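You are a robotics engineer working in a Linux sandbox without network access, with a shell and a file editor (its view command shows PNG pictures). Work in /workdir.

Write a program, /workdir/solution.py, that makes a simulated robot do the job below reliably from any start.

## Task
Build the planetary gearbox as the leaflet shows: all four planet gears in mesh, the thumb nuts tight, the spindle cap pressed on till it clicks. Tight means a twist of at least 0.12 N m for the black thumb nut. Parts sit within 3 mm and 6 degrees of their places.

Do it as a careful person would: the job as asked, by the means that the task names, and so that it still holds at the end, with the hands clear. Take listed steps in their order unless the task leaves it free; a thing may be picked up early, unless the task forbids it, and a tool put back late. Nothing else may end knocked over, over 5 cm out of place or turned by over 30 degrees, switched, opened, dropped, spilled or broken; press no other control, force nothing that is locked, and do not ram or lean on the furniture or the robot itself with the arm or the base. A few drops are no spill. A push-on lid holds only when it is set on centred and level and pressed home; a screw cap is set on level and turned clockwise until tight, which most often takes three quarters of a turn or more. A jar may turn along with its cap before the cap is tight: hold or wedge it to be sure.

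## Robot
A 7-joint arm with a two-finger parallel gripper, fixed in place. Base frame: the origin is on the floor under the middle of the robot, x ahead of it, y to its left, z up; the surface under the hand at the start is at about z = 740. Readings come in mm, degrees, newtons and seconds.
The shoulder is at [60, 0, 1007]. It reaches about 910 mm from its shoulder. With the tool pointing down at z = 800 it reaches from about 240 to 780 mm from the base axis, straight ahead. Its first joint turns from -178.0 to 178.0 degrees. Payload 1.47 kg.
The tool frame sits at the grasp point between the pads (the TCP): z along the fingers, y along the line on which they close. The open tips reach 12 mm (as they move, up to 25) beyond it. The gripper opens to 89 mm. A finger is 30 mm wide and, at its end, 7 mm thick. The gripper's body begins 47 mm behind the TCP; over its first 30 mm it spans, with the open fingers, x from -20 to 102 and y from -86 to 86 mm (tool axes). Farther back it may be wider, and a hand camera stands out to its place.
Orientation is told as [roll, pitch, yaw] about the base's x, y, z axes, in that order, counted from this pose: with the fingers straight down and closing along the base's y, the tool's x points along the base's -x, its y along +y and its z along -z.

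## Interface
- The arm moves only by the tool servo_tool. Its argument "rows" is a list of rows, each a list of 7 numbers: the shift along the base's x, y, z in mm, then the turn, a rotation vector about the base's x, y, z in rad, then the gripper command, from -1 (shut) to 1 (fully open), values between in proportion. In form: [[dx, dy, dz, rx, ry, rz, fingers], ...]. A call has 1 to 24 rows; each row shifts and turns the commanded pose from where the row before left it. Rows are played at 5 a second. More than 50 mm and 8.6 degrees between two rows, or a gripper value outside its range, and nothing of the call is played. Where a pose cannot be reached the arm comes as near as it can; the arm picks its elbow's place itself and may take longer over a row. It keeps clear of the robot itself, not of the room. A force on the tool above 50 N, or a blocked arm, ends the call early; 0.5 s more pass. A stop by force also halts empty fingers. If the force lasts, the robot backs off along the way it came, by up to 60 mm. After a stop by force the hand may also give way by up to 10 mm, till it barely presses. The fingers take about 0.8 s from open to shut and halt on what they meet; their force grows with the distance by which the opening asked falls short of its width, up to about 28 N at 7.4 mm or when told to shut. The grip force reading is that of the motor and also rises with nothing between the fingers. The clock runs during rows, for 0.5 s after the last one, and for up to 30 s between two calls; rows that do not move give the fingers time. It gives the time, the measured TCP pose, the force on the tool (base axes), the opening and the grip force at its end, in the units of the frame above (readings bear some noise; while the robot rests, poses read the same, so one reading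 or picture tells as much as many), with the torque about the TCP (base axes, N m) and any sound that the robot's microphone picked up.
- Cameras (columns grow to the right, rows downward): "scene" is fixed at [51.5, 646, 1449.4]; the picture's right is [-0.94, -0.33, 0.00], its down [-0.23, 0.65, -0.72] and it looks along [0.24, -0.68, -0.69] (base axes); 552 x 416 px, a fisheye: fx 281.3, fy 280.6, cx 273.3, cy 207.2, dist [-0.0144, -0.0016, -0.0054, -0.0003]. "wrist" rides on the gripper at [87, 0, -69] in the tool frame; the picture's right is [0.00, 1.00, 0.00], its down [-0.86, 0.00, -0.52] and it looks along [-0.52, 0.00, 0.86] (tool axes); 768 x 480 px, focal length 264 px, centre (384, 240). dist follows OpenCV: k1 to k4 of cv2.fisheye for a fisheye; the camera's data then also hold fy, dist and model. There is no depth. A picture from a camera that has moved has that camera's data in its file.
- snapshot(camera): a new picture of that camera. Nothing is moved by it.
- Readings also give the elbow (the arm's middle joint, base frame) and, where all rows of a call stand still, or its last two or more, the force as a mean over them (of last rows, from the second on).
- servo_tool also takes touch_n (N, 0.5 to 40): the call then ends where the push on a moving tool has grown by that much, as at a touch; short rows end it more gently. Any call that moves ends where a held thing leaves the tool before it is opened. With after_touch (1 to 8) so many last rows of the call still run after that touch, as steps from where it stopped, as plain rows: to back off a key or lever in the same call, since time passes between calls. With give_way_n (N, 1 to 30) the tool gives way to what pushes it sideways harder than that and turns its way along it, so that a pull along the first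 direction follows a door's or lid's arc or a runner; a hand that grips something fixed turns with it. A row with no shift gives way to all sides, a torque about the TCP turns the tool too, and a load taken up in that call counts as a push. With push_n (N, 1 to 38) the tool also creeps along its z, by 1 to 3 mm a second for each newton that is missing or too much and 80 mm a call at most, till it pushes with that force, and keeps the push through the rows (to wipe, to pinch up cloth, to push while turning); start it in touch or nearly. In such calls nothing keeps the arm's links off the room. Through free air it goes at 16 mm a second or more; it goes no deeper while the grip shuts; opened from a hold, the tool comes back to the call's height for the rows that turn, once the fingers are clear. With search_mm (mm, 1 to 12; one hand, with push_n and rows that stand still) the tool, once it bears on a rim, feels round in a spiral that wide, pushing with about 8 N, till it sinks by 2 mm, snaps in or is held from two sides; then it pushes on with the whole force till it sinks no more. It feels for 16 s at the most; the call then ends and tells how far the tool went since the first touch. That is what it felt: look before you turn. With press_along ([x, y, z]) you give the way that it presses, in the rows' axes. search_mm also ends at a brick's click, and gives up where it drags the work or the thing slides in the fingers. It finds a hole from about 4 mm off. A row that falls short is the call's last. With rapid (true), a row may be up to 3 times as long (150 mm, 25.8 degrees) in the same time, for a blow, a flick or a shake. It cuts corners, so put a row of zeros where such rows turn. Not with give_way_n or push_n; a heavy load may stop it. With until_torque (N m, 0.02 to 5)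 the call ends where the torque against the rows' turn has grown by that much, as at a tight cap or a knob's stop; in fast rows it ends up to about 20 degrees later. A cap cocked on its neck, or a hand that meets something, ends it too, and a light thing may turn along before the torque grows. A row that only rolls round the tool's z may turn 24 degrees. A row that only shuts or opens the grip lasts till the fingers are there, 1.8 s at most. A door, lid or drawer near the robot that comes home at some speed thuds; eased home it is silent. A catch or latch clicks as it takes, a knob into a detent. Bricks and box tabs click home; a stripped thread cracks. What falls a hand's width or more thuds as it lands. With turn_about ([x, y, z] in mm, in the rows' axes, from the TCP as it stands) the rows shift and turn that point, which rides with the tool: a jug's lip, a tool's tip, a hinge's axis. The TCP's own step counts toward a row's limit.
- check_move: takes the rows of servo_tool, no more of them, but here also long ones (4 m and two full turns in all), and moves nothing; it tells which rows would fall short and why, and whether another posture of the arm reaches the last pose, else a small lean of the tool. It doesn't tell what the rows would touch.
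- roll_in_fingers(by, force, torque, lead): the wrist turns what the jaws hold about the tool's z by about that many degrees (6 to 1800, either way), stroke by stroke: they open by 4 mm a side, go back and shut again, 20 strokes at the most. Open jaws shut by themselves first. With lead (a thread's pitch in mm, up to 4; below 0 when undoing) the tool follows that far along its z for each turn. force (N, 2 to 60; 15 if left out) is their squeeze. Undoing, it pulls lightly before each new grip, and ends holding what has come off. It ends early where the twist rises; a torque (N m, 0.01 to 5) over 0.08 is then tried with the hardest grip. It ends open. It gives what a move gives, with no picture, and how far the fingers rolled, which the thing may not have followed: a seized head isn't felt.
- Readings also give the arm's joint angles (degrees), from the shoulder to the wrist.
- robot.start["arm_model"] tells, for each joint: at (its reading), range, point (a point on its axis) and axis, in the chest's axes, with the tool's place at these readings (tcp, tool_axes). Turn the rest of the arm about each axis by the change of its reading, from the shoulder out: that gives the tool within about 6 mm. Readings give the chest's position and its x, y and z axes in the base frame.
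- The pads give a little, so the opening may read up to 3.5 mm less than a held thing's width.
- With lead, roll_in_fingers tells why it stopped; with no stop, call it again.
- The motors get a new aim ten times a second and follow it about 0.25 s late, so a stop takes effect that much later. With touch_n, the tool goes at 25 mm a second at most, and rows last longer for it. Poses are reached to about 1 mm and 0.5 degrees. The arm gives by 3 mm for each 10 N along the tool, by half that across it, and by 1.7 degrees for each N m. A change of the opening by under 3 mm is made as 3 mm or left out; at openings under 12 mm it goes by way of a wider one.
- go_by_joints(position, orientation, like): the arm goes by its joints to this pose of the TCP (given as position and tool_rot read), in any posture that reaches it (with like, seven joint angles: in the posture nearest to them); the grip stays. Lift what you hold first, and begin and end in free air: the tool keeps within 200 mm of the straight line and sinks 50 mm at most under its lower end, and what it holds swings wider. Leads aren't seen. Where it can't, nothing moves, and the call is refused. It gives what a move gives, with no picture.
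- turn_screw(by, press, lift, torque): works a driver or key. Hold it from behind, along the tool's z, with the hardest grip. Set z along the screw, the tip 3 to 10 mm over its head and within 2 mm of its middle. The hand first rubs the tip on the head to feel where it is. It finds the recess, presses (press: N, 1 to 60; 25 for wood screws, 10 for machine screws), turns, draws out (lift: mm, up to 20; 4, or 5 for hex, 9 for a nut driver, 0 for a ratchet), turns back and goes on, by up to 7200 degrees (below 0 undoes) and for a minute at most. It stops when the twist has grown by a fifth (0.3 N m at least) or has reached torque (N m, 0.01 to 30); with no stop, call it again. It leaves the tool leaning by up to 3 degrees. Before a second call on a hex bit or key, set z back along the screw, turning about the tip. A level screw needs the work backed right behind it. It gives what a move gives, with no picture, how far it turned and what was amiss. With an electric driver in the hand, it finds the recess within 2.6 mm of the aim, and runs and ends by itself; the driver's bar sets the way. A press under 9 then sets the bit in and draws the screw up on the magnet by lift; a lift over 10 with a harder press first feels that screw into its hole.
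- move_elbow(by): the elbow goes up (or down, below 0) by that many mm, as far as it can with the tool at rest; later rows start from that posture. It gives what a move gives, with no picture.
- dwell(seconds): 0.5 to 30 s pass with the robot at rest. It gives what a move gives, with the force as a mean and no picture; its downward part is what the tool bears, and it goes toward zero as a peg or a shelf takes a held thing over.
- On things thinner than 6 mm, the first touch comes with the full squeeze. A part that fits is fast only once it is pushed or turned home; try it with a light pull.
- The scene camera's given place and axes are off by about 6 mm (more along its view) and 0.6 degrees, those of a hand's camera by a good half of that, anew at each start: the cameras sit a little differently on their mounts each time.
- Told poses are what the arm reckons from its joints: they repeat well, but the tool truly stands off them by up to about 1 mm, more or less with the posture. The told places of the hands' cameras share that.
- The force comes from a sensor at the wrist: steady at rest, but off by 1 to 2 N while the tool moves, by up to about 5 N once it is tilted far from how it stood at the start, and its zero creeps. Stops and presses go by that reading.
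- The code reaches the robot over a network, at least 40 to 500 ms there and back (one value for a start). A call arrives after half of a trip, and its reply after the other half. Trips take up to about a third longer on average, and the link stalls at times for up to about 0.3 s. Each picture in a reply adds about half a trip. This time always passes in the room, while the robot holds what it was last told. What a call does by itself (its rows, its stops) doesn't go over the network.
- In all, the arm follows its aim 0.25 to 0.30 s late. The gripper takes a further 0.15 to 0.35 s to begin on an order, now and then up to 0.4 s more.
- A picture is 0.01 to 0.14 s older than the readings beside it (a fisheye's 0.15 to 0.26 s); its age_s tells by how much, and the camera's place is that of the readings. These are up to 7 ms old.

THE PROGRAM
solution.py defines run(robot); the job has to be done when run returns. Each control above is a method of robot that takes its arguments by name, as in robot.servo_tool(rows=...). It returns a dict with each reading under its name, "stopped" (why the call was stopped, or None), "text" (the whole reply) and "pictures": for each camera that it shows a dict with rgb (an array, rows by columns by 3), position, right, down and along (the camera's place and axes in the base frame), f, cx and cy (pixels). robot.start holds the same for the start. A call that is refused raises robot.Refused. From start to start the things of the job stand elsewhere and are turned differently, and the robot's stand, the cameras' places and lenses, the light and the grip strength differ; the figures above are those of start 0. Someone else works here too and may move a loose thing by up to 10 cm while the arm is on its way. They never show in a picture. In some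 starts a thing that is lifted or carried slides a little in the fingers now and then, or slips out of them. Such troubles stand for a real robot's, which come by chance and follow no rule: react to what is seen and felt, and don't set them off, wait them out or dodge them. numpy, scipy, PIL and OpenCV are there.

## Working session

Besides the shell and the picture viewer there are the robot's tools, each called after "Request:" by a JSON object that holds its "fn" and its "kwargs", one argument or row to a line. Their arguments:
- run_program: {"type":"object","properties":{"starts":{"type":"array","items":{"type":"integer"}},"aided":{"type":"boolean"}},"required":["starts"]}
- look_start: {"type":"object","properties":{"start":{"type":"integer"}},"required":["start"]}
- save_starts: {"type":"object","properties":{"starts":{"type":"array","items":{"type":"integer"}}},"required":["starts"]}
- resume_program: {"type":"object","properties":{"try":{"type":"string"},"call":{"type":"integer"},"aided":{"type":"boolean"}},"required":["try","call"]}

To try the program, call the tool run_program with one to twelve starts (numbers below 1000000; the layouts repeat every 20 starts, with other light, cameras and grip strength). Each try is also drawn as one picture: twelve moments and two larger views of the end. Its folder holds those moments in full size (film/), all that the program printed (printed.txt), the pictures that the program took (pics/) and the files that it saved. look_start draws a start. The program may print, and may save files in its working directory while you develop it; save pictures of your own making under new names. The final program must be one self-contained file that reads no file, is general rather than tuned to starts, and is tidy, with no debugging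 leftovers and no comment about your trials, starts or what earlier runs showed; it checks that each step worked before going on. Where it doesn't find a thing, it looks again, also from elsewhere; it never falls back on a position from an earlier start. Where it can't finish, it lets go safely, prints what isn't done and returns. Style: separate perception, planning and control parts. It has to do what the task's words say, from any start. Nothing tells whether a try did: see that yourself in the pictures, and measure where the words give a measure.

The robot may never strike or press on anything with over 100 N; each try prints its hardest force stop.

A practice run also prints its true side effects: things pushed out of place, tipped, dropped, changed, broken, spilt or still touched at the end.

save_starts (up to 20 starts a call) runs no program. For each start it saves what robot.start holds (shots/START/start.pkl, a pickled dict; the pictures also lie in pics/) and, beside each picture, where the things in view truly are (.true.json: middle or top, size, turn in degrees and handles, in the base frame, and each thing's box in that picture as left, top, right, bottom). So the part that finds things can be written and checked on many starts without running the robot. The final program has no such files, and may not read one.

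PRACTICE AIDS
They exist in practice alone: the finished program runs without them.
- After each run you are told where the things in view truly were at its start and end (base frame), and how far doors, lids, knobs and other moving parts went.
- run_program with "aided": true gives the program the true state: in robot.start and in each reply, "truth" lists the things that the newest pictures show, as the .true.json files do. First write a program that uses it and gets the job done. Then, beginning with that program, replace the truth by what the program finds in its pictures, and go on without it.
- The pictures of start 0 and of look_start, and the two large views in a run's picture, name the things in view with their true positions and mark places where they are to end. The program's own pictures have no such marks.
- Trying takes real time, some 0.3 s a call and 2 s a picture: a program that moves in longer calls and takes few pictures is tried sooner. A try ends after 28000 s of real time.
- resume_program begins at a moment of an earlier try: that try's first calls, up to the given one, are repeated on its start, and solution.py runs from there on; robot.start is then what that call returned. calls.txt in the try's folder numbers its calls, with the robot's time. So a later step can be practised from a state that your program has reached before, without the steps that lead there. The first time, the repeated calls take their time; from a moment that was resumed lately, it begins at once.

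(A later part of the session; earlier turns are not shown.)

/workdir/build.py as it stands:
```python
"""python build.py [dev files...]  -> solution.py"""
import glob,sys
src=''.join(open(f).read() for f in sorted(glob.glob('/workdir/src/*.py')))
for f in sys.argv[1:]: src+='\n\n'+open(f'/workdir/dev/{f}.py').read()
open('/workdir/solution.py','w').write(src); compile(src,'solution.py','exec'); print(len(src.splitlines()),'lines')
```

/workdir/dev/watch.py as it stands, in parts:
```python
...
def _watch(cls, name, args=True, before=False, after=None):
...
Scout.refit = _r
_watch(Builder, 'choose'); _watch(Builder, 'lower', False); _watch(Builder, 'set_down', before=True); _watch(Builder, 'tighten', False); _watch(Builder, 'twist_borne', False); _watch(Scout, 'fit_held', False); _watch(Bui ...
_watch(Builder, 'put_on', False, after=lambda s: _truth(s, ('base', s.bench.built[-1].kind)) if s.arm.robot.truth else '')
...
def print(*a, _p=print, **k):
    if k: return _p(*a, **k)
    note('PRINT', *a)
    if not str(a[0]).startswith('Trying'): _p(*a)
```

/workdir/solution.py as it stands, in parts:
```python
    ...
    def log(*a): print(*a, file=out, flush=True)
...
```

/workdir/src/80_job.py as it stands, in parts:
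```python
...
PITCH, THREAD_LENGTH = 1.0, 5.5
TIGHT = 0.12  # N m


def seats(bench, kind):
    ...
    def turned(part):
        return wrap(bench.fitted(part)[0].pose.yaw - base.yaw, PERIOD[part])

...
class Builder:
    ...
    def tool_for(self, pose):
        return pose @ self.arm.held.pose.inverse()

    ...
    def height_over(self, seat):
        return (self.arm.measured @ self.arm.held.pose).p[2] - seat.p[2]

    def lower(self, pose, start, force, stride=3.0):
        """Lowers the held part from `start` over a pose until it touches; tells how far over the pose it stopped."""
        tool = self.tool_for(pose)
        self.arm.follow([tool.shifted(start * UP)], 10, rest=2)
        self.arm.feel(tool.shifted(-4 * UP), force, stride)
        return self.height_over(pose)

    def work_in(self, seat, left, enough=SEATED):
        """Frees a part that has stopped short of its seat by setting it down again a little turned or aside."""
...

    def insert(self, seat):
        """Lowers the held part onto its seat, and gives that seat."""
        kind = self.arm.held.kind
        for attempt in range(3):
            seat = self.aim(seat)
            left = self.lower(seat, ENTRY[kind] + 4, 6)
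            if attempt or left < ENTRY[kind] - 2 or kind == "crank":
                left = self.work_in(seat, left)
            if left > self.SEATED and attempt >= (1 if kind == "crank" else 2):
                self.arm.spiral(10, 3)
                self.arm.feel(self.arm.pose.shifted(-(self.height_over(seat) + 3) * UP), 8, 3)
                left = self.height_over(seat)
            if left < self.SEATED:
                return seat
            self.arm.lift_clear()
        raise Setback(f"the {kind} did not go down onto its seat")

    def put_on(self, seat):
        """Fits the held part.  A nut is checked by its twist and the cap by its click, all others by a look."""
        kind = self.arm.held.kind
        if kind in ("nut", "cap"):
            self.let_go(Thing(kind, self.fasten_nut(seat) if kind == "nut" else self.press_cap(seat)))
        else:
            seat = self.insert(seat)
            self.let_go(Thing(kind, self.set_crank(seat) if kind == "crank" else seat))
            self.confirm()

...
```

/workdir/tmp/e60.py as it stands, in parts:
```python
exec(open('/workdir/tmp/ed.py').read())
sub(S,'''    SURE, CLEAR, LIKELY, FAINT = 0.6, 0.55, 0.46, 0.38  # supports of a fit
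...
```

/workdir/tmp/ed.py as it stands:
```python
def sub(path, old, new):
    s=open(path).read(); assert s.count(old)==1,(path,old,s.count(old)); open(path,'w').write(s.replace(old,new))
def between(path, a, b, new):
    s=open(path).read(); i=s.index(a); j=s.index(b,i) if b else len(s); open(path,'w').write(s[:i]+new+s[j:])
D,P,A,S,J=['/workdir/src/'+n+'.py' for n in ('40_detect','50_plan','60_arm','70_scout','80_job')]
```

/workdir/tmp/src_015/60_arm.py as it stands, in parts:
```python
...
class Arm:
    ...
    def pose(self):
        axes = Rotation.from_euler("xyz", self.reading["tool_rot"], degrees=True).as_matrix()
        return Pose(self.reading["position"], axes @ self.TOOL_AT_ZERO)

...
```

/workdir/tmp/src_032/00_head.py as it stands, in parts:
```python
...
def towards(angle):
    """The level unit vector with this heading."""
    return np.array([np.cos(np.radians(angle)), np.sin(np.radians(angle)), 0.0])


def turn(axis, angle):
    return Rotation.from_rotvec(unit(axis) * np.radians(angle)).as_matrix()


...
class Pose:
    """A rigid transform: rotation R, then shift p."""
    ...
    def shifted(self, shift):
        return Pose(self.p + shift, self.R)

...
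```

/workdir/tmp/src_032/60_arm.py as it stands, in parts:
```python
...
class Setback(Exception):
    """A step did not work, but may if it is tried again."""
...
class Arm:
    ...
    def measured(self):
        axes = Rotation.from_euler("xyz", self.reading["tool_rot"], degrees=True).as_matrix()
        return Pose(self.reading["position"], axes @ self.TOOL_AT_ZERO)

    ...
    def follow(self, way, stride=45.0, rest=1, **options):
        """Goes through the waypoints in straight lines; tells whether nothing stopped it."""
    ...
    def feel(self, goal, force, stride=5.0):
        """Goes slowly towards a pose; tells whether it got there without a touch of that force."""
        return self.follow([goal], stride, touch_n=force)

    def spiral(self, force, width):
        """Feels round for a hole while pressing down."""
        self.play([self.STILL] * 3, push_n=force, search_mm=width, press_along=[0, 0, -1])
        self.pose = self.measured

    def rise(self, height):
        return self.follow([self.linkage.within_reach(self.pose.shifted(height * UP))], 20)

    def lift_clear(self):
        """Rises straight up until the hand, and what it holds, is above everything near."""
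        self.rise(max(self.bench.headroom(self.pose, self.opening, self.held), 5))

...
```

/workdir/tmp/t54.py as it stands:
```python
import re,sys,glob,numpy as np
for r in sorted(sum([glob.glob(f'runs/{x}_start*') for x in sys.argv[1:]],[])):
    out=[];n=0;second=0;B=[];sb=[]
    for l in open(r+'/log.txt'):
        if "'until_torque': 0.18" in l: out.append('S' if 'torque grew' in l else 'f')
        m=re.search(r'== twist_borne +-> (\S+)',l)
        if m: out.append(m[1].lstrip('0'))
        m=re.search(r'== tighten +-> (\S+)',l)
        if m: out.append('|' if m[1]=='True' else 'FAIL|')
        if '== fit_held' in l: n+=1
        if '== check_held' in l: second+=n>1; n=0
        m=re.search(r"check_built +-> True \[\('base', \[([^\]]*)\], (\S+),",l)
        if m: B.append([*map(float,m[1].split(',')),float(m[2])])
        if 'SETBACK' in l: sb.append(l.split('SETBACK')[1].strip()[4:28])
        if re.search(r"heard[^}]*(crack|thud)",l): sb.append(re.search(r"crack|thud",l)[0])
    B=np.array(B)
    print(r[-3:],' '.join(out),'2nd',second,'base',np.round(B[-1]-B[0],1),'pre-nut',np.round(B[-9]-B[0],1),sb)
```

```bash
cd /workdir; cat runs/034_start165/grid.txt
```

```text
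== start 0 0
touch [4.000e-01 0.000e+00 8.306e+02] F[0.3 0.  1.4] T[-0.01  0.08  0.  ] 162.8 stopped in row 8: the force on
press [6.000e-01 2.000e-01 8.305e+02] F[0.3 0.  3.3] T[-0.01  0.05  0.  ] 162.8 
0 [7.000e-01 2.000e-01 8.305e+02] F[-0.6 -0.6  5.9] T[-0.04  0.07  0.  ] 162.7 
4 [3.000e-01 3.000e-01 8.305e+02] F[1.2 0.2 4.4] T[-0.04  0.06  0.  ] 162.6 
8 [1.000e+00 1.000e-01 8.303e+02] F[0.2 0.1 3.8] T[-0.07  0.06 -0.01] 162.6 
12 [6.000e-01 8.000e-01 8.301e+02] F[ 1.3 -1.   3.4] T[-0.02  0.07 -0.01] 162.6 
16 [-4.000e-01  2.000e-01  8.304e+02] F[0.8 0.4 3.3] T[0.06 0.05 0.  ] 162.7 
20 [ 4.000e-01 -2.000e-01  8.302e+02] F[-0.7  0.1  5.6] T[0.05 0.15 0.01] 162.8 
24 [1.300e+00 6.000e-01 8.287e+02] F[ 0.3 -0.5  0.4] T[-0.03  0.09  0.  ] 162.7 
deep [1.30e+00 4.00e-01 8.25e+02] F[ 0.4 -0.1  0.9] T[0.   0.08 0.  ] 162.7 
== start 1.5 0
touch [1.700e+00 1.000e-01 8.305e+02] F[0.7 0.2 2. ] T[-0.02  0.12  0.01] 162.7 stopped in row 7: the force on
press [1.800e+00 2.000e-01 8.305e+02] F[ 0.3 -0.2  3.5] T[-0.01  0.13  0.01] 162.7 
0 [6.000e-01 3.000e-01 8.289e+02] F[ 0.9 -0.4  0.9] T[0.   0.11 0.  ] 162.7 
deep [ 2.000e-01 -1.000e-01  8.251e+02] F[ 2.7 -0.2  1.2] T[-0.01  0.05 -0.01] 162.7 
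== start -0.6 -1.3
touch [ 1.000e-01 -5.000e-01  8.279e+02] F[4.1 2.  2. ] T[ 0.02 -0.02  0.01] 162.7 
press [ 1.000e-01 -5.000e-01  8.279e+02] F[4.1 2.1 2. ] T[ 0.   -0.02  0.01] 162.7 
0 [ 1.000e-01 -4.000e-01  8.278e+02] F[3.7 0.8 1.5] T[-0.02  0.    0.  ] 162.7 
4 [ 1.000e-01 -4.000e-01  8.277e+02] F[4.7 2.5 0.7] T[ 0.01 -0.03  0.01] 162.7 
8 [ 1.000e-01 -5.000e-01  8.277e+02] F[3.2 2.8 1.2] T[0.02 0.03 0.01] 162.8 
12 [ 2.00e-01 -5.00e-01  8.27e+02] F[5.3 0.8 1.5] T[-0.06 -0.02  0.  ] 162.6 
16 [ 0.00e+00 -7.00e-01  8.27e+02] F[ 7.2  4.  -0.4] T[ 0.01 -0.06  0.  ] 162.7 
20 [ 2.000e-01 -1.200e+00  8.271e+02] F[4.5 4.  0.6] T[0.07 0.04 0.  ] 162.8 
24 [ 2.000e-01 -9.000e-01  8.263e+02] F[2.  0.7 1. ] T[0.   0.13 0.  ] 162.7 
deep [ 4.000e-01 -1.100e+00  8.228e+02] F[3.  2.2 2.2] T[ 0.    0.05 -0.01] 162.6 
== start 0.5 -2.4
touch [ 4.000e-01 -1.200e+00  8.274e+02] F[2.2 4.6 1.8] T[0.02 0.03 0.01] 162.8 
press [ 4.000e-01 -1.200e+00  8.274e+02] F[2.2 4.6 1.8] T[0.   0.04 0.  ] 162.8 
0 [ 5.000e-01 -1.300e+00  8.267e+02] F[2.  2.8 1.2] T[0.06 0.08 0.  ] 162.7 
4 [ 5.000e-01 -1.400e+00  8.266e+02] F[2.7 4.2 1.6] T[0.08 0.08 0.  ] 162.8 
8 [ 7.000e-01 -1.400e+00  8.264e+02] F[1.  3.6 1.3] T[0.06 0.13 0.  ] 162.8 
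12 [ 5.000e-01 -1.400e+00  8.264e+02] F[3.7 2.5 0.5] T[0.04 0.05 0.  ] 162.6 
16 [ 2.000e-01 -1.700e+00  8.266e+02] F[ 5.6  5.4 -0.9] T[0.1  0.04 0.  ] 162.7 
20 [ 4.000e-01 -1.800e+00  8.264e+02] F[1.5 4.9 2. ] T[0.09 0.11 0.  ] 162.8 
24 [  0.9  -1.8 826.4] F[1.4 3.4 1. ] T[0.08 0.1  0.  ] 162.8 
28 [ 2.000e-01 -1.500e+00  8.257e+02] F[2.  0.2 0.6] T[-0.03  0.08 -0.01] 162.6 
deep [-1.000e-01 -1.300e+00  8.222e+02] F[1.9 2.4 1.4] T[0.05 0.06 0.01] 162.7 
== start 1.8 -1.6
touch [  1.1  -1.4 826.6] F[0.8 0.5 0.5] T[-0.04  0.12 -0.01] 162.7 
press [  1.1  -1.8 825.3] F[0.6 0.5 0.6] T[-0.08  0.11  0.  ] 162.7 
0 [  1.2  -1.7 825.4] F[0.5 0.4 0.5] T[-0.07  0.09  0.  ] 162.7 
4 [  1.   -1.9 825.6] F[1.2 2.4 0.8] T[-0.01  0.09  0.  ] 162.7 
8 [  1.2  -1.9 825. ] F[-1.2  2.4  1.5] T[-0.01  0.13  0.  ] 162.7 
deep [  1.3  -1.9 821.8] F[0.4 1.4 1.1] T[ 0.    0.07 -0.01] 162.6 stopped in row 6: the force on
== start 0.3 0.4
touch [5.000e-01 9.000e-01 8.304e+02] F[0.5 0.5 1.2] T[-0.08  0.1  -0.01] 162.7 stopped in row 8: the force on
press [7.000e-01 1.000e+00 8.303e+02] F[0.6 0.2 3.2] T[-0.06  0.09 -0.01] 162.7 
0 [8.000e-01 1.100e+00 8.303e+02] F[-0.5 -0.3  5.5] T[-0.08  0.09 -0.01] 162.7 
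4 [6.000e-01 8.000e-01 8.303e+02] F[0.4 0.5 4.6] T[-0.03  0.06  0.  ] 162.7 
8 [1.500e+00 8.000e-01 8.303e+02] F[0.1 0.5 3.5] T[-0.09  0.1   0.  ] 162.7 
12 [6.000e-01 1.700e+00 8.303e+02] F[ 1.5 -0.6  4.7] T[-0.09  0.05 -0.02] 162.6 
16 [-1.000e-01  9.000e-01  8.302e+02] F[1.5 1.  4.1] T[-0.08  0.07  0.  ] 162.7 
20 [5.000e-01 5.000e-01 8.302e+02] F[-0.2  1.2  4.7] T[-0.05  0.15 -0.02] 162.8 
24 [  1.5   0.9 829.8] F[-1.1 -1.2  4.3] T[-0.1   0.07 -0.01] 162.7 
28 [8.000e-01 1.700e+00 8.304e+02] F[ 1.2 -0.2  3.9] T[-0.07  0.06 -0.01] 162.6 
32 [-1.000e-01  1.700e+00  8.303e+02] F[1.5 0.  4.9] T[-0.03  0.06 -0.01] 162.6 
36 [ 0.0e+00 -7.0e-01  8.3e+02] F[2.1 1.3 3. ] T[0.01 0.09 0.  ] 162.7 
40 [ 5.0e-01 -1.4e+00  8.3e+02] F[0.3 1.1 4.1] T[0.01 0.06 0.  ] 162.7 
44 [ 1.700e+00 -1.000e-01  8.284e+02] F[-0.4 -0.9  0.3] T[-0.06  0.08  0.  ] 162.7 
deep [ 1.600e+00 -2.000e-01  8.243e+02] F[ 0.5 -0.5  0.8] T[0.  0.1 0. ] 162.7 
```

```bash
cd /workdir; python - <<'E'
import re,glob,collections,numpy as np
d=collections.defaultdict(list)
for r in sorted(glob.glob('runs/03[12]_start*')+glob.glob('runs/028_start*')):
    k=None; seq=[]
    for l in open(r+'/log.txt'):
        m=re.search(r'== choose \((\w+)',l)
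        if m:
            if seq: d[k].append((r[-3:],seq))
            k=m[1]; seq=[]
        m=re.search(r'== lower +-> (\S+)',l)
        if m: seq.append(round(float(m[1]),1))
    if seq: d[k].append((r[-3:],seq))
for k,v in d.items():
    if k!='crank': print(k,len(v),[(a,s[:8],len(s)) for a,s in v if len(s)>1])
E
```

```text
bearing 36 [('170', [23.9, 0.5], 2), ('172', [29.4, 0.4], 2), ('173', [63.1, -0.5], 2)]
carrier 36 []
ring 37 [('152', [50.4, -0.1], 2), ('147', [50.4, -0.1], 2), ('160', [51.2, 0.1], 2), ('162', [49.6, -0.7], 2), ('168', [50.3, 0.7], 2), ('169', [50.3, -0.4], 2), ('171', [53.9, 53.4, 53.1, 53.2, 53.4, 53.8, 53.0, 53.7], 23), ('172', [49.6, -0.6], 2), ('175', [49.6, -0.9], 2)]
sun 36 []
planet 144 [('149', [14.4, 1.5], 2), ('155', [17.6, 17.2, 17.0, 17.3, -1.2], 5), ('158', [12.9, -0.7], 2), ('163', [12.7, -0.6], 2), ('168', [17.9, 0.9], 2), ('174', [9.6, -0.6], 2)]
bracket 36 [('149', [6.2, -0.8], 2), ('153', [6.2, -1.0], 2), ('155', [15.0, 7.0, 6.8, 6.8, -0.8], 5), ('155', [6.9, -0.6], 2), ('159', [6.7, -0.8], 2), ('167', [12.1, -0.7], 2), ('168', [6.6, -0.8], 2), ('173', [7.3, -0.7], 2), ('174', [6.5, -0.4], 2)]
nut 106 []
cap 36 [('148', [9.1, 9.9, 10.0], 3), ('168', [8.9, 0.5], 2)]
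```

```bash
cd /workdir; cat > tmp/e61.py <<'E'
exec(open('/workdir/tmp/ed.py').read())
between(J,'''    def insert(self, seat):''','''    def put_on(self''','''    def rub_on(self, seat):
        """Lowers the crank and slides it over the sun's hexagon in a spiral, pushing lightly, until it drops on."""
        arm, started = self.arm, ENTRY["crank"] - 3
        for angle in (0, 5, -5):
            left = self.lower(seat.turned(turn(UP, angle)), ENTRY["crank"] + 3, 4, 1.2)
            middle = arm.pose.shifted(-1.5 * UP)
            for offsets in SPIRAL.reshape(-1, 4, 3) if left > started else ():
                arm.follow([middle.shifted(offset) for offset in offsets], rest=0)
                if self.height_over(seat) < left - 1.3:
                    arm.feel(Pose([*arm.measured.p[:2], self.tool_for(seat).p[2] - 4], arm.pose.R), 6, 2.0)
                    left = self.height_over(seat)
                    break
            if left <= started:
                break
        return left

    def insert(self, seat):
        """Lowers the held part onto its seat, and gives that seat."""
        kind = self.arm.held.kind
        for attempt in range(3):
            seat = self.aim(seat)
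            left = self.rub_on(seat) if kind == "crank" else self.lower(seat, ENTRY[kind] + 4, 6)
            if attempt or left < ENTRY[kind] - 2:
                left = self.work_in(seat, left)
            if left < self.SEATED:
                return seat
            self.arm.lift_clear()
        raise Setback(f"the {kind} did not go down onto its seat")

''')
sub(J,'''TIGHT = 0.12  # N m
''','''TIGHT = 0.12  # N m
SPIRAL = np.array([3 * share * towards(6 * 360 * share) for share in np.sqrt(np.linspace(0, 1, 80))])
''')
between(A,'''    def spiral(self''','''    def rise(self''','')
sub('/workdir/dev/watch.py',"_watch(Builder, 'lower', False);","_watch(Builder, 'lower', False); _watch(Builder, 'rub_on', False); _watch(Builder, 'release', before=True);")
E
python tmp/e61.py; python build.py watch trace; python -c "
import ast;ast.parse(open('solution.py').read());import solution; print(solution.SPIRAL.shape, solution.SPIRAL[:3])"; grep -n "spiral" src/*.py
```

```text
2295 lines
(80, 3) [[ 0.    0.    0.  ]
 [-0.15 -0.3   0.  ]
 [ 0.46 -0.13  0.  ]]
src/80_job.py:250:        """Lowers the crank and slides it over the sun's hexagon in a spiral, pushing lightly, until it drops on."""
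```

Request:
{"fn": "run_program", "kwargs": {
  "starts": [177,178,179,180,181,182,183,184,185,186,187,188]
}}

```text
start 177: the program ran to its end; ended at 849 s after 468 calls; force stops 0; side effects: none; picture: runs/035_start177/film.png
truly, at the start (base frame, mm): gearbox base middle [398.0, 252.0, 778.0], turned -43.0 degrees; thrust bearing middle [237.0, 329.0, 759.0], turned -45.0 degrees; planet carrier middle [361.0, 385.0, 758.0], turned -46.0 degrees; ring gear middle [241.0, 587.0, 768.0], turned -8.0 degrees; sun gear middle [192.0, 376.0, 770.0], turned -45.0 degrees; planet gear middle [57.0, 474.0, 757.0], turned 90.0 degrees; planet gear middle [146.0, 419.0, 760.0], turned -45.0 degrees; planet gear middle [516.0, 218.0, 757.0], turned -130.0 degrees; planet gear middle [465.0, 106.0, 760.0], turned 110.0 degrees; top bracket middle [660.0, 95.0, 753.0], turned -42.0 degrees; gearbox crank middle [609.0, 203.0, 765.0], turned -151.0 degrees; black thumb nut middle [502.0, 150.0, 756.0], turned -42.0 degrees; black thumb nut middle [568.0, 69.0, 756.0], turned 104.0 degrees; black thumb nut middle [541.0, 20.0, 756.0], turned 34.0 degrees; spindle cap middle [617.0, 1.0, 756.0], turned 108.0 degrees; gear board middle [226.0, 453.0, 750.0], turned -45.0 degrees
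truly, at the end (base frame, mm): gearbox base middle [399.0, 251.0, 778.0], turned -44.0 degrees; planet carrier middle [399.0, 252.0, 769.0], turned -135.0 degrees; ring gear middle [405.0, 258.0, 769.0], turned -43.0 degrees; planet gear middle [383.0, 235.0, 774.0], turned 61.0 degrees; planet gear middle [416.0, 269.0, 774.0], turned -87.0 degrees; planet gear middle [382.0, 269.0, 774.0], turned -177.0 degrees; planet gear middle [416.0, 235.0, 774.0], turned 62.0 degrees; top bracket middle [409.0, 262.0, 793.0], turned -43.0 degrees; gearbox crank middle [409.0, 243.0, 813.0], turned -43.0 degrees; black thumb nut middle [436.0, 291.0, 803.0], turned -76.0 degrees; black thumb nut middle [347.0, 264.0, 803.0], turned 67.0 degrees; black thumb nut middle [414.0, 200.0, 803.0], turned 0.0 degrees; spindle cap middle [399.0, 251.0, 813.0], turned 81.0 degrees; gearbox leaflet middle [642.0, 418.0, 873.0], turned -43.0 degrees; cover board middle [587.0, 95.0, 744.0], turned -42.0 degrees; gear board middle [226.0, 453.0, 750.0], turned -45.0 degrees
The gearbox is built.

start 178: the program ran to its end; ended at 872 s after 492 calls; force stops 0; side effects: none; picture: runs/035_start178/film.png
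truly, at the start (base frame, mm): gearbox base middle [493.0, 295.0, 778.0], turned -5.0 degrees; thrust bearing middle [303.0, 327.0, 759.0], turned -47.0 degrees; planet carrier middle [337.0, 467.0, 761.0], turned -65.0 degrees; ring gear middle [263.0, 571.0, 768.0], turned 101.0 degrees; sun gear middle [273.0, 369.0, 770.0], turned 36.0 degrees; planet gear middle [126.0, 476.0, 757.0], turned 98.0 degrees; planet gear middle [215.0, 420.0, 760.0], turned -47.0 degrees; planet gear middle [514.0, 111.0, 760.0], turned 161.0 degrees; planet gear middle [549.0, 46.0, 760.0], turned 77.0 degrees; top bracket middle [724.0, 95.0, 753.0], turned -45.0 degrees; gearbox crank middle [654.0, 207.0, 765.0], turned 118.0 degrees; black thumb nut middle [588.0, 178.0, 756.0], turned 23.0 degrees; black thumb nut middle [584.0, 85.0, 756.0], turned 97.0 degrees; black thumb nut middle [612.0, 21.0, 756.0], turned -45.0 degrees; spindle cap middle [665.0, 11.0, 756.0], turned -45.0 degrees; cover board middle [651.0, 99.0, 744.0], turned -45.0 degrees
truly, at the end (base frame, mm): gearbox base middle [493.0, 294.0, 778.0], turned -5.0 degrees; planet carrier middle [493.0, 294.0, 769.0], turned -95.0 degrees; ring gear middle [486.0, 291.0, 769.0], turned 115.0 degrees; planet gear middle [491.0, 270.0, 774.0], turned 100.0 degrees; planet gear middle [470.0, 297.0, 774.0], turned -110.0 degrees; planet gear middle [517.0, 292.0, 774.0], turned 130.0 degrees; planet gear middle [496.0, 318.0, 774.0], turned 160.0 degrees; top bracket middle [495.0, 308.0, 793.0], turned -5.0 degrees; gearbox crank middle [507.0, 293.0, 813.0], turned -5.0 degrees; black thumb nut middle [498.0, 348.0, 803.0], turned -29.0 degrees; black thumb nut middle [444.0, 272.0, 803.0], turned 55.0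 degrees; black thumb nut middle [538.0, 263.0, 803.0], turned -85.0 degrees; spindle cap middle [493.0, 294.0, 813.0], turned -36.0 degrees; gearbox leaflet middle [586.0, 540.0, 873.0], turned -45.0 degrees; cover board middle [651.0, 99.0, 744.0], turned -45.0 degrees; gear board middle [296.0, 451.0, 750.0], turned -47.0 degrees
The gearbox is built.

start 179: the program ran to its end; ended at 1037 s after 538 calls; force stops 0; side effects: none; picture: runs/035_start179/film.png
truly, at the start (base frame, mm): gearbox base middle [575.0, 328.0, 778.0], turned -153.0 degrees; thrust bearing middle [368.0, 342.0, 759.0], turned -47.0 degrees; planet carrier middle [373.0, 451.0, 761.0], turned 60.0 degrees; ring gear middle [326.0, 596.0, 768.0], turned -65.0 degrees; sun gear middle [322.0, 361.0, 770.0], turned -24.0 degrees; planet gear middle [239.0, 481.0, 760.0], turned -47.0 degrees; planet gear middle [245.0, 401.0, 753.0], turned 126.0 degrees; planet gear middle [579.0, 103.0, 760.0], turned 35.0 degrees; planet gear middle [636.0, 87.0, 760.0], turned 82.0 degrees; top bracket middle [794.0, 95.0, 753.0], turned -45.0 degrees; gearbox crank middle [757.0, 200.0, 765.0], turned 173.0 degrees; gear board middle [362.0, 466.0, 750.0], turned -47.0 degrees
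truly, at the end (base frame, mm): gearbox base middle [575.0, 328.0, 778.0], turned -154.0 degrees; planet carrier middle [576.0, 328.0, 769.0], turned 28.0 degrees; ring gear middle [580.0, 321.0, 769.0], turned -154.0 degrees; planet gear middle [587.0, 306.0, 774.0], turned -112.0 degrees; planet gear middle [597.0, 339.0, 775.0], turned 35.0 degrees; planet gear middle [564.0, 349.0, 774.0], turned 155.0 degrees; top bracket middle [583.0, 339.0, 793.0], turned -34.0 degrees; gearbox crank middle [564.0, 322.0, 813.0], turned -153.0 degrees; black thumb nut middle [522.0, 332.0, 803.0], turned 53.0 degrees; black thumb nut middle [606.0, 373.0, 803.0], turned 115.0 degrees; black thumb nut middle [599.0, 279.0, 803.0], turned -67.0 degrees; spindle cap middle [575.0, 328.0, 813.0], turned -50.0 degrees; gearbox leaflet middle [803.0, 422.0, 873.0], turned -37.0 degrees; gear board middle [362.0, 466.0, 750.0], turned -47.0 degrees; cover board middle [721.0, 99.0, 744.0], turned -45.0 degrees
The gearbox is built.

start 180: the program ran to its end; ended at 860 s after 492 calls; force stops 0; side effects: none; picture: runs/035_start180/film.png
truly, at the start (base frame, mm): gearbox base middle [432.0, 303.0, 778.0], turned -39.0 degrees; thrust bearing middle [289.0, 366.0, 759.0], turned -35.0 degrees; planet carrier middle [375.0, 450.0, 761.0], turned -88.0 degrees; ring gear middle [217.0, 611.0, 768.0], turned 40.0 degrees; sun gear middle [237.0, 405.0, 770.0], turned -35.0 degrees; planet gear middle [121.0, 485.0, 760.0], turned -35.0 degrees; planet gear middle [179.0, 416.0, 760.0], turned -92.0 degrees; planet gear middle [476.0, 123.0, 756.0], turned -62.0 degrees; planet gear middle [583.0, 270.0, 756.0], turned -78.0 degrees; top bracket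 middle [708.0, 125.0, 753.0], turned -47.0 degrees; gearbox crank middle [623.0, 220.0, 765.0], turned -168.0 degrees; black thumb nut middle [557.0, 94.0, 756.0], turned 94.0 degrees; black thumb nut middle [588.0, 136.0, 756.0], turned 27.0 degrees; black thumb nut middle [593.0, 57.0, 756.0], turned -47.0 degrees; spindle cap middle [635.0, 11.0, 756.0], turned -47.0 degrees; gear board middle [257.0, 486.0, 750.0], turned -35.0 degrees
truly, at the end (base frame, mm): gearbox base middle [433.0, 303.0, 778.0], turned -39.0 degrees; planet carrier middle [433.0, 303.0, 769.0], turned -127.0 degrees; ring gear middle [438.0, 309.0, 769.0], turned -39.0 degrees; planet gear middle [414.0, 318.0, 774.0], turned -147.0 degrees; planet gear middle [448.0, 322.0, 774.0], turned -115.0 degrees; planet gear middle [452.0, 288.0, 774.0], turned -115.0 degrees; planet gear middle [418.0, 284.0, 774.0], turned -56.0 degrees; top bracket middle [442.0, 313.0, 793.0], turned -39.0 degrees; gearbox crank middle [443.0, 294.0, 813.0], turned -39.0 degrees; black thumb nut middle [379.0, 311.0, 803.0], turned 52.0 degrees; black thumb nut middle [467.0, 345.0, 803.0], turned -18.0 degrees; black thumb nut middle [452.0, 252.0, 803.0], turned -89.0 degrees; spindle cap middle [433.0, 303.0, 813.0], turned -68.0 degrees; gearbox leaflet middle [653.0, 477.0, 873.0], turned -42.0 degrees; gear board middle [257.0, 486.0, 750.0], turned -35.0 degrees; cover board middle [635.0, 133.0, 744.0], turned -47.0 degrees
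The gearbox is built.

start 181: the program ran to its end; ended at 974 s after 538 calls; force stops 0; side effects: none; picture: runs/035_start181/film.png
truly, at the start (base frame, mm): gearbox base middle [546.0, 335.0, 778.0], turned -137.0 degrees; thrust bearing middle [390.0, 408.0, 759.0], turned -41.0 degrees; planet carrier middle [457.0, 540.0, 761.0], turned -23.0 degrees; ring gear middle [284.0, 643.0, 767.0], turned 77.0 degrees; sun gear middle [304.0, 460.0, 770.0], turned -110.0 degrees; planet gear middle [217.0, 531.0, 760.0], turned 35.0 degrees; planet gear middle [261.0, 489.0, 760.0], turned 142.0 degrees; planet gear middle [623.0, 133.0, 760.0], turned 142.0 degrees; planet gear middle [761.0, 11.0, 756.0], turned -152.0 degrees; top bracket middle [785.0, 177.0, 753.0], turned -37.0 degrees; gearbox crank middle [689.0, 270.0, 765.0], turned -37.0 degrees; black thumb nut middle [622.0, 255.0, 756.0], turned -65.0 degrees; black thumb nut middle [577.0, 217.0, 750.0], turned 102.0 degrees; black thumb nut middle [701.0, 71.0, 756.0], turned -146.0 degrees; spindle cap middle [734.0, 52.0, 756.0], turned -37.0 degrees; gear board middle [370.0, 530.0, 750.0], turned -41.0 degrees
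truly, at the end (base frame, mm): gearbox base middle [546.0, 334.0, 778.0], turned -137.0 degrees; planet carrier middle [546.0, 335.0, 769.0], turned -46.0 degrees; ring gear middle [549.0, 342.0, 769.0], turned -17.0 degrees; planet gear middle [530.0, 352.0, 774.0], turned 27.0 degrees; planet gear middle [563.0, 351.0, 774.0], turned 177.0 degrees; planet gear middle [562.0, 317.0, 774.0], turned -152.0 degrees; top bracket middle [550.0, 347.0, 793.0], turned -17.0 degrees; gearbox crank middle [537.0, 325.0, 813.0], turned -137.0 degrees; black thumb nut middle [583.0, 295.0, 803.0], turned -118.0 degrees; black thumb nut middle [493.0, 323.0, 803.0], turned 104.0 degrees; black thumb nut middle [562.0, 386.0, 803.0], turned -164.0 degrees; spindle cap middle [546.0, 334.0, 813.0], turned 8.0 degrees; gearbox leaflet middle [771.0, 533.0, 873.0], turned -31.0 degrees; cover board middle [712.0, 171.0, 744.0], turned -37.0 degrees; gear board middle [370.0, 530.0, 750.0], turned -41.0 degrees
The gearbox is built.

start 182: the program ran to its end; ended at 1145 s after 529 calls; force stops 0; side effects: none; picture: runs/035_start182/film.png
truly, at the start (base frame, mm): gearbox base middle [345.0, 288.0, 778.0], turned 93.0 degrees; thrust bearing middle [201.0, 344.0, 759.0], turned -45.0 degrees; planet carrier middle [247.0, 444.0, 761.0], turned -55.0 degrees; ring gear middle [161.0, 599.0, 768.0], turned 110.0 degrees; sun gear middle [157.0, 391.0, 770.0], turned -45.0 degrees; planet gear middle [29.0, 499.0, 756.0], turned -30.0 degrees; planet gear middle [119.0, 428.0, 760.0], turned 102.0 degrees; planet gear middle [436.0, 138.0, 760.0], turned -74.0 degrees; planet gear middle [465.0, 87.0, 760.0], turned 124.0 degrees; top bracket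 middle [619.0, 133.0, 753.0], turned -42.0 degrees; gearbox crank middle [551.0, 200.0, 765.0], turned -95.0 degrees; black thumb nut middle [483.0, 168.0, 756.0], turned 31.0 degrees; black thumb nut middle [525.0, 103.0, 756.0], turned 51.0 degrees; black thumb nut middle [511.0, 55.0, 756.0], turned -42.0 degrees; spindle cap middle [579.0, 17.0, 756.0], turned 178.0 degrees; gear board middle [191.0, 468.0, 750.0], turned -45.0 degrees
truly, at the end (base frame, mm): gearbox base middle [346.0, 288.0, 778.0], turned 93.0 degrees; planet carrier middle [346.0, 288.0, 769.0], turned -85.0 degrees; ring gear middle [338.0, 288.0, 769.0], turned 93.0 degrees; planet gear middle [370.0, 290.0, 774.0], turned -133.0 degrees; planet gear middle [348.0, 264.0, 774.0], turned 107.0 degrees; planet gear middle [344.0, 312.0, 774.0], turned -14.0 degrees; planet gear middle [322.0, 286.0, 774.0], turned 106.0 degrees; top bracket middle [353.0, 300.0, 793.0], turned -27.0 degrees; gearbox crank middle [345.0, 301.0, 813.0], turned 93.0 degrees; black thumb nut middle [292.0, 285.0, 803.0], turned -15.0 degrees; black thumb nut middle [375.0, 243.0, 803.0], turned 6.0 degrees; black thumb nut middle [371.0, 336.0, 803.0], turned -62.0 degrees; spindle cap middle [346.0, 288.0, 813.0], turned -102.0 degrees; gear board middle [191.0, 468.0, 750.0], turned -46.0 degrees; gearbox leaflet middle [561.0, 521.0, 873.0], turned -51.0 degrees; cover board middle [546.0, 134.0, 744.0], turned -42.0 degrees
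The gearbox is built.

start 183: the program ran to its end; ended at 906 s after 503 calls; force stops 0; side effects: none; picture: runs/035_start183/film.png
truly, at the start (base frame, mm): gearbox base middle [460.0, 386.0, 778.0], turned -52.0 degrees; thrust bearing middle [272.0, 435.0, 759.0], turned -45.0 degrees; planet carrier middle [350.0, 476.0, 761.0], turned 168.0 degrees; ring gear middle [206.0, 687.0, 768.0], turned 57.0 degrees; sun gear middle [204.0, 523.0, 770.0], turned 82.0 degrees; planet gear middle [117.0, 551.0, 760.0], turned 67.0 degrees; planet gear middle [155.0, 496.0, 757.0], turned -118.0 degrees; planet gear middle [441.0, 212.0, 757.0], turned -137.0 degrees; planet gear middle [666.0, 63.0, 756.0], turned 85.0 degrees; top bracket middle [688.0, 201.0, 753.0], turned -45.0 degrees; gearbox crank middle [615.0, 331.0, 765.0], turned -77.0 degrees; black thumb nut middle [532.0, 309.0, 751.0], turned -139.0 degrees; black thumb nut middle [570.0, 219.0, 756.0], turned -45.0 degrees; black thumb nut middle [577.0, 127.0, 756.0], turned -45.0 degrees; spindle cap middle [612.0, 157.0, 756.0], turned 152.0 degrees; gear board middle [262.0, 559.0, 750.0], turned -45.0 degrees
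truly, at the end (base frame, mm): gearbox base middle [462.0, 387.0, 778.0], turned -52.0 degrees; planet carrier middle [462.0, 386.0, 769.0], turned 128.0 degrees; ring gear middle [454.0, 390.0, 769.0], turned 68.0 degrees; planet gear middle [447.0, 405.0, 774.0], turned -97.0 degrees; planet gear middle [481.0, 401.0, 774.0], turned -126.0 degrees; planet gear middle [443.0, 372.0, 774.0], turned 112.0 degrees; top bracket middle [473.0, 395.0, 793.0], turned -52.0 degrees; gearbox crank middle [471.0, 377.0, 813.0], turned -52.0 degrees; black thumb nut middle [470.0, 333.0, 803.0], turned -130.0 degrees; black thumb nut middle [505.0, 420.0, 803.0], turned -94.0 degrees; black thumb nut middle [412.0, 407.0, 803.0], turned -90.0 degrees; spindle cap middle [462.0, 387.0, 813.0], turned -107.0 degrees; gearbox leaflet middle [654.0, 530.0, 873.0], turned -49.0 degrees; cover board middle [615.0, 205.0, 744.0], turned -45.0 degrees; gear board middle [262.0, 559.0, 750.0], turned -45.0 degrees
The gearbox is built.

start 184: the program ran to its end; ended at 845 s after 480 calls; force stops 0; side effects: none; picture: runs/035_start184/film.png
truly, at the start (base frame, mm): gearbox base middle [483.0, 216.0, 778.0], turned -63.0 degrees; thrust bearing middle [333.0, 279.0, 759.0], turned -47.0 degrees; planet carrier middle [398.0, 327.0, 761.0], turned 57.0 degrees; ring gear middle [294.0, 512.0, 768.0], turned 135.0 degrees; sun gear middle [262.0, 322.0, 770.0], turned -29.0 degrees; planet gear middle [175.0, 450.0, 756.0], turned -57.0 degrees; planet gear middle [245.0, 372.0, 760.0], turned -47.0 degrees; planet gear middle [744.0, -32.0, 760.0], turned -55.0 degrees; planet gear middle [554.0, 115.0, 760.0], turned -67.0 degrees; top bracket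 middle [746.0, 72.0, 753.0], turned -41.0 degrees; gearbox crank middle [674.0, 167.0, 765.0], turned -77.0 degrees; black thumb nut middle [600.0, 166.0, 756.0], turned -103.0 degrees; black thumb nut middle [626.0, 81.0, 756.0], turned -41.0 degrees; black thumb nut middle [640.0, -10.0, 756.0], turned -41.0 degrees; spindle cap middle [687.0, -50.0, 756.0], turned -41.0 degrees; gear board middle [325.0, 403.0, 750.0], turned -47.0 degrees
truly, at the end (base frame, mm): gearbox base middle [484.0, 216.0, 778.0], turned -64.0 degrees; planet carrier middle [484.0, 216.0, 769.0], turned 26.0 degrees; ring gear middle [484.0, 208.0, 769.0], turned 176.0 degrees; planet gear middle [495.0, 195.0, 774.0], turned -167.0 degrees; planet gear middle [473.0, 238.0, 774.0], turned -19.0 degrees; planet gear middle [462.0, 206.0, 774.0], turned -19.0 degrees; planet gear middle [505.0, 227.0, 774.0], turned -47.0 degrees; top bracket middle [496.0, 222.0, 793.0], turned -64.0 degrees; gearbox crank middle [489.0, 204.0, 813.0], turned -64.0 degrees; black thumb nut middle [532.0, 240.0, 803.0], turned -154.0 degrees; black thumb nut middle [439.0, 246.0, 803.0], turned -75.0 degrees; black thumb nut middle [480.0, 162.0, 803.0], turned -91.0 degrees; spindle cap middle [484.0, 216.0, 813.0], turned 68.0 degrees; cover board middle [672.0, 71.0, 744.0], turned -41.0 degrees; gear board middle [325.0, 403.0, 750.0], turned -47.0 degrees; gearbox leaflet middle [687.0, 467.0, 873.0], turned -56.0 degrees
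The gearbox is built.

start 185: the program ran to its end; ended at 844 s after 509 calls; force stops 0; side effects: none; picture: runs/035_start185/film.png
truly, at the start (base frame, mm): gearbox base middle [403.0, 269.0, 778.0], turned -15.0 degrees; thrust bearing middle [221.0, 314.0, 759.0], turned -40.0 degrees; planet carrier middle [286.0, 367.0, 761.0], turned 157.0 degrees; ring gear middle [140.0, 526.0, 768.0], turned -74.0 degrees; sun gear middle [172.0, 357.0, 770.0], turned -40.0 degrees; planet gear middle [75.0, 436.0, 760.0], turned -40.0 degrees; planet gear middle [123.0, 396.0, 760.0], turned -40.0 degrees; planet gear middle [579.0, 64.0, 760.0], turned -66.0 degrees; planet gear middle [642.0, 29.0, 760.0], turned -103.0 degrees; top bracket middle [667.0, 108.0, 753.0], turned -34.0 degrees; gearbox crank middle [591.0, 167.0, 765.0], turned -75.0 degrees; black thumb nut middle [459.0, 61.0, 756.0], turned 12.0 degrees; black thumb nut middle [515.0, 26.0, 756.0], turned -52.0 degrees; black thumb nut middle [571.0, 15.0, 756.0], turned -34.0 degrees; spindle cap middle [623.0, -20.0, 756.0], turned -34.0 degrees; cover board middle [594.0, 99.0, 744.0], turned -34.0 degrees
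truly, at the end (base frame, mm): gearbox base middle [403.0, 269.0, 778.0], turned -15.0 degrees; planet carrier middle [403.0, 269.0, 769.0], turned 164.0 degrees; ring gear middle [409.0, 262.0, 769.0], turned -135.0 degrees; planet gear middle [426.0, 262.0, 774.0], turned -151.0 degrees; planet gear middle [380.0, 275.0, 774.0], turned -149.0 degrees; planet gear middle [410.0, 291.0, 774.0], turned -1.0 degrees; planet gear middle [397.0, 246.0, 774.0], turned -29.0 degrees; top bracket middle [407.0, 282.0, 793.0], turned -15.0 degrees; gearbox crank middle [416.0, 266.0, 813.0], turned -15.0 degrees; black thumb nut middle [418.0, 321.0, 803.0], turned -24.0 degrees; black thumb nut middle [351.0, 255.0, 803.0], turned -84.0 degrees; black thumb nut middle [441.0, 230.0, 803.0], turned -70.0 degrees; spindle cap middle [403.0, 269.0, 813.0], turned -35.0 degrees; gearbox leaflet middle [616.0, 456.0, 873.0], turned -39.0 degrees; cover board middle [594.0, 99.0, 744.0], turned -34.0 degrees; gear board middle [199.0, 437.0, 750.0], turned -40.0 degrees
The gearbox is built.

start 186: the program ran to its end; ended at 921 s after 498 calls; force stops 0; side effects: none; picture: runs/035_start186/film.png
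truly, at the start (base frame, mm): gearbox base middle [504.0, 303.0, 778.0], turned -79.0 degrees; thrust bearing middle [338.0, 359.0, 759.0], turned -41.0 degrees; planet carrier middle [434.0, 459.0, 761.0], turned -157.0 degrees; ring gear middle [320.0, 570.0, 768.0], turned -53.0 degrees; sun gear middle [291.0, 404.0, 770.0], turned -41.0 degrees; planet gear middle [195.0, 484.0, 760.0], turned -41.0 degrees; planet gear middle [235.0, 433.0, 760.0], turned 130.0 degrees; planet gear middle [564.0, 87.0, 751.0], turned 104.0 degrees; planet gear middle [631.0, 115.0, 760.0], turned 140.0 degrees; top bracket middle [768.0, 137.0, 753.0], turned -43.0 degrees; gearbox crank middle [700.0, 255.0, 765.0], turned -133.0 degrees; black thumb nut middle [587.0, 160.0, 756.0], turned -85.0 degrees; black thumb nut middle [718.0, 74.0, 756.0], turned 37.0 degrees; black thumb nut middle [660.0, 60.0, 756.0], turned -43.0 degrees; spindle cap middle [705.0, 18.0, 756.0], turned -43.0 degrees; gear board middle [319.0, 482.0, 750.0], turned -41.0 degrees
truly, at the end (base frame, mm): gearbox base middle [504.0, 302.0, 778.0], turned -79.0 degrees; planet carrier middle [505.0, 303.0, 769.0], turned -167.0 degrees; ring gear middle [513.0, 304.0, 769.0], turned -79.0 degrees; planet gear middle [510.0, 279.0, 774.0], turned -4.0 degrees; planet gear middle [481.0, 298.0, 774.0], turned 85.0 degrees; planet gear middle [528.0, 308.0, 774.0], turned 113.0 degrees; planet gear middle [499.0, 326.0, 774.0], turned -97.0 degrees; top bracket middle [495.0, 313.0, 793.0], turned 41.0 degrees; gearbox crank middle [507.0, 290.0, 813.0], turned -80.0 degrees; black thumb nut middle [557.0, 313.0, 803.0], turned -123.0 degrees; black thumb nut middle [487.0, 251.0, 803.0],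 turned -9.0 degrees; black thumb nut middle [469.0, 343.0, 803.0], turned -81.0 degrees; spindle cap middle [504.0, 302.0, 813.0], turned 42.0 degrees; gearbox leaflet middle [766.0, 460.0, 873.0], turned -36.0 degrees; cover board middle [695.0, 139.0, 744.0], turned -43.0 degrees; gear board middle [319.0, 482.0, 750.0], turned -41.0 degrees
The gearbox is built.

start 187: the program ran to its end; ended at 521 s after 296 calls; force stops 0; side effects: none; picture: runs/035_start187/film.png
truly, at the start (base frame, mm): gearbox base middle [406.0, -99.0, 778.0], turned 84.0 degrees; thrust bearing middle [342.0, 50.0, 759.0], turned -86.0 degrees; planet carrier middle [483.0, 24.0, 760.0], turned 76.0 degrees; ring gear middle [519.0, 262.0, 766.0], turned -162.0 degrees; sun gear middle [320.0, 104.0, 770.0], turned -67.0 degrees; planet gear middle [347.0, 280.0, 757.0], turned 82.0 degrees; planet gear middle [313.0, 159.0, 760.0], turned -116.0 degrees; planet gear middle [298.0, -224.0, 752.0], turned 96.0 degrees; planet gear middle [355.0, -276.0, 760.0], turned 151.0 degrees; top bracket middle [489.0, -381.0, 753.0], turned -90.0 degrees; gearbox crank middle [485.0, -257.0, 765.0], turned 121.0 degrees; black thumb nut middle [414.0, -209.0, 756.0], turned -127.0 degrees; black thumb nut middle [362.0, -365.0, 756.0], turned 85.0 degrees; spindle cap middle [391.0, -422.0, 756.0], turned -27.0 degrees; gear board middle [415.0, 151.0, 750.0], turned -86.0 degrees; gearbox leaflet middle [710.0, -83.0, 873.0], turned -87.0 degrees
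truly, at the end (base frame, mm): gearbox base middle [406.0, -99.0, 778.0], turned 84.0 degrees; ring gear middle [410.0, -107.0, 769.0], turned -156.0 degrees; sun gear middle [406.0, -99.0, 784.0], turned -98.0 degrees; planet gear middle [382.0, -97.0, 774.0], turned 41.0 degrees; planet gear middle [409.0, -76.0, 774.0], turned 129.0 degrees; planet gear middle [419.0, 199.0, 763.0], turned -57.0 degrees; planet gear middle [430.0, -102.0, 774.0], turned -170.0 degrees; black thumb nut middle [414.0, -209.0, 756.0], turned -127.0 degrees; gear board middle [415.0, 151.0, 750.0], turned -86.0 degrees; gearbox leaflet middle [710.0, -83.0, 873.0], turned -87.0 degrees
Stopped: the planet slipped out of the fingers. Not fitted: planet, bracket, nut, nut, nut, crank, cap.

start 188: the program ran to its end; ended at 927 s after 498 calls; force stops 0; side effects: none; picture: runs/035_start188/film.png
truly, at the start (base frame, mm): gearbox base middle [441.0, -41.0, 778.0], turned 85.0 degrees; thrust bearing middle [328.0, 111.0, 759.0], turned -94.0 degrees; planet carrier middle [464.0, 171.0, 761.0], turned 76.0 degrees; ring gear middle [444.0, 319.0, 768.0], turned -21.0 degrees; sun gear middle [335.0, 176.0, 770.0], turned -94.0 degrees; planet gear middle [343.0, 300.0, 760.0], turned -94.0 degrees; planet gear middle [338.0, 239.0, 760.0], turned -94.0 degrees; planet gear middle [386.0, -155.0, 757.0], turned 167.0 degrees; planet gear middle [336.0, -176.0, 760.0], turned -86.0 degrees; top bracket middle [478.0, -345.0, 753.0], turned -90.0 degrees; gearbox crank middle [513.0, -230.0, 765.0], turned 46.0 degrees; black thumb nut middle [436.0, -166.0, 756.0], turned -128.0 degrees; black thumb nut middle [307.0, -223.0, 752.0], turned 90.0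 degrees; black thumb nut middle [388.0, -342.0, 756.0], turned 163.0 degrees; spindle cap middle [348.0, -380.0, 756.0], turned -90.0 degrees; gear board middle [415.0, 199.0, 750.0], turned -94.0 degrees
truly, at the end (base frame, mm): gearbox base middle [442.0, -40.0, 778.0], turned 85.0 degrees; planet carrier middle [442.0, -40.0, 769.0], turned 85.0 degrees; ring gear middle [447.0, -33.0, 769.0], turned -35.0 degrees; planet gear middle [466.0, -42.0, 774.0], turned -141.0 degrees; planet gear middle [440.0, -64.0, 774.0], turned 157.0 degrees; planet gear middle [418.0, -38.0, 774.0], turned -52.0 degrees; top bracket middle [450.0, -29.0, 793.0], turned -35.0 degrees; gearbox crank middle [443.0, -27.0, 813.0], turned 85.0 degrees; black thumb nut middle [388.0, -35.0, 803.0], turned -174.0 degrees; black thumb nut middle [473.0, 4.0, 803.0], turned -111.0 degrees; black thumb nut middle [464.0, -89.0, 803.0], turned 134.0 degrees; spindle cap middle [442.0, -40.0, 813.0], turned -114.0 degrees; gearbox leaflet middle [705.0, -107.0, 873.0], turned -94.0 degrees; gear board middle [415.0, 199.0, 750.0], turned -94.0 degrees; cover board middle [430.0, -290.0, 744.0], turned -90.0 degrees
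The gearbox is built.
```

```bash
cd /workdir; python tmp/t54.py 035 2>&1 | cut -c1-260; for r in runs/035_start*; do echo -n "${r: -3}: "; awk '/== choose \(crank/{f=1} /== choose \(cap/{f=0} f&&/== lower/{printf "L%s ", $(NF-1)} f&&/== rub_on/{printf "R%s(%s) ", $(NF-1), $1} f&&/== choose/{printf "%s ", $1}' $r/log.txt; echo; done
```

```text
177 .23 S | .20 S | .22 S | 2nd 0 base [0.8 1.  0. ] pre-nut [0.3 0.5 0.1] []
178 .21 S | .23 S | .21 S | 2nd 1 base [-0.4 -0.2 -0.1] pre-nut [-0.1  0.   0.1] ['carrier is no longer whe']
179 .21 S | .22 S | .19 S | 2nd 1 base [ 0.3 -0.3 -0.8] pre-nut [-0.3  0.5  0.1] []
180 .18 S | .21 S | .19 S | 2nd 0 base [0.3 0.8 0. ] pre-nut [0.  0.8 0. ] ['ring slipped out of the ']
181 .22 S | .22 S | .21 S | 2nd 0 base [ 0.1 -0.7 -0.6] pre-nut [0.3 0.2 0. ] ['ring slipped out of the ']
182 .01 .03 .22 S | .24 S | .23 S | 2nd 0 base [ 0.6 -0.7 -0.3] pre-nut [0.2 0.3 0. ] []
183 .17 S | .17 S | .18 S | 2nd 0 base [2.1 0.7 0.2] pre-nut [0.8 0.2 0. ] []
184 .13 S | .14 f S | .13 f S | 2nd 0 base [ 1.4 -0.4 -0.5] pre-nut [ 0.6  0.8 -0.1] []
185 .17 S | .03 .17 S | .16 S | 2nd 0 base [ 0.1  0.2 -0.3] pre-nut [0.3 0.1 0.1] []
186 .23 S | .23 S | .21 S | 2nd 0 base [ 1.6 -0.9 -0.1] pre-nut [ 0.4  0.  -0.1] ['planet slipped out of th']
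187  2nd 0 base [0.8 0.1 0. ] pre-nut [0.6 0.2 0. ] ['robot refused a move (it', 'robot refused a move (it', 'arm did not get where it', 'robot refused a move (it', 'robot refused a move (it', 'arm did not get where it', 'robot refused a move (it', 'robot refu
188 .20 S | .20 S | .25 S | 2nd 0 base [ 1.2  1.1 -0.4] pre-nut [ 0.7 -0.1  0. ] []
177: [785s L-0.62 R-0.62([804s) 
178: [803s L7.29 R-0.91([833s) 
179: [963s L7.56 R-1.04([991s) 
180: [784s L8.23 R-0.46([814s) 
181: [911s L6.81 R-1.49([934s) 
182: [1052s L7.58 R-0.32([1090s) 
183: [822s L8.49 R-0.21([866s) 
184: [776s L8.37 R-0.23([802s) 
185: [772s L7.64 R-0.96([803s) 
186: [837s L8.62 R-0.18([874s) 
187: 
188: [849s L8.86 R0.26([879s) 
```

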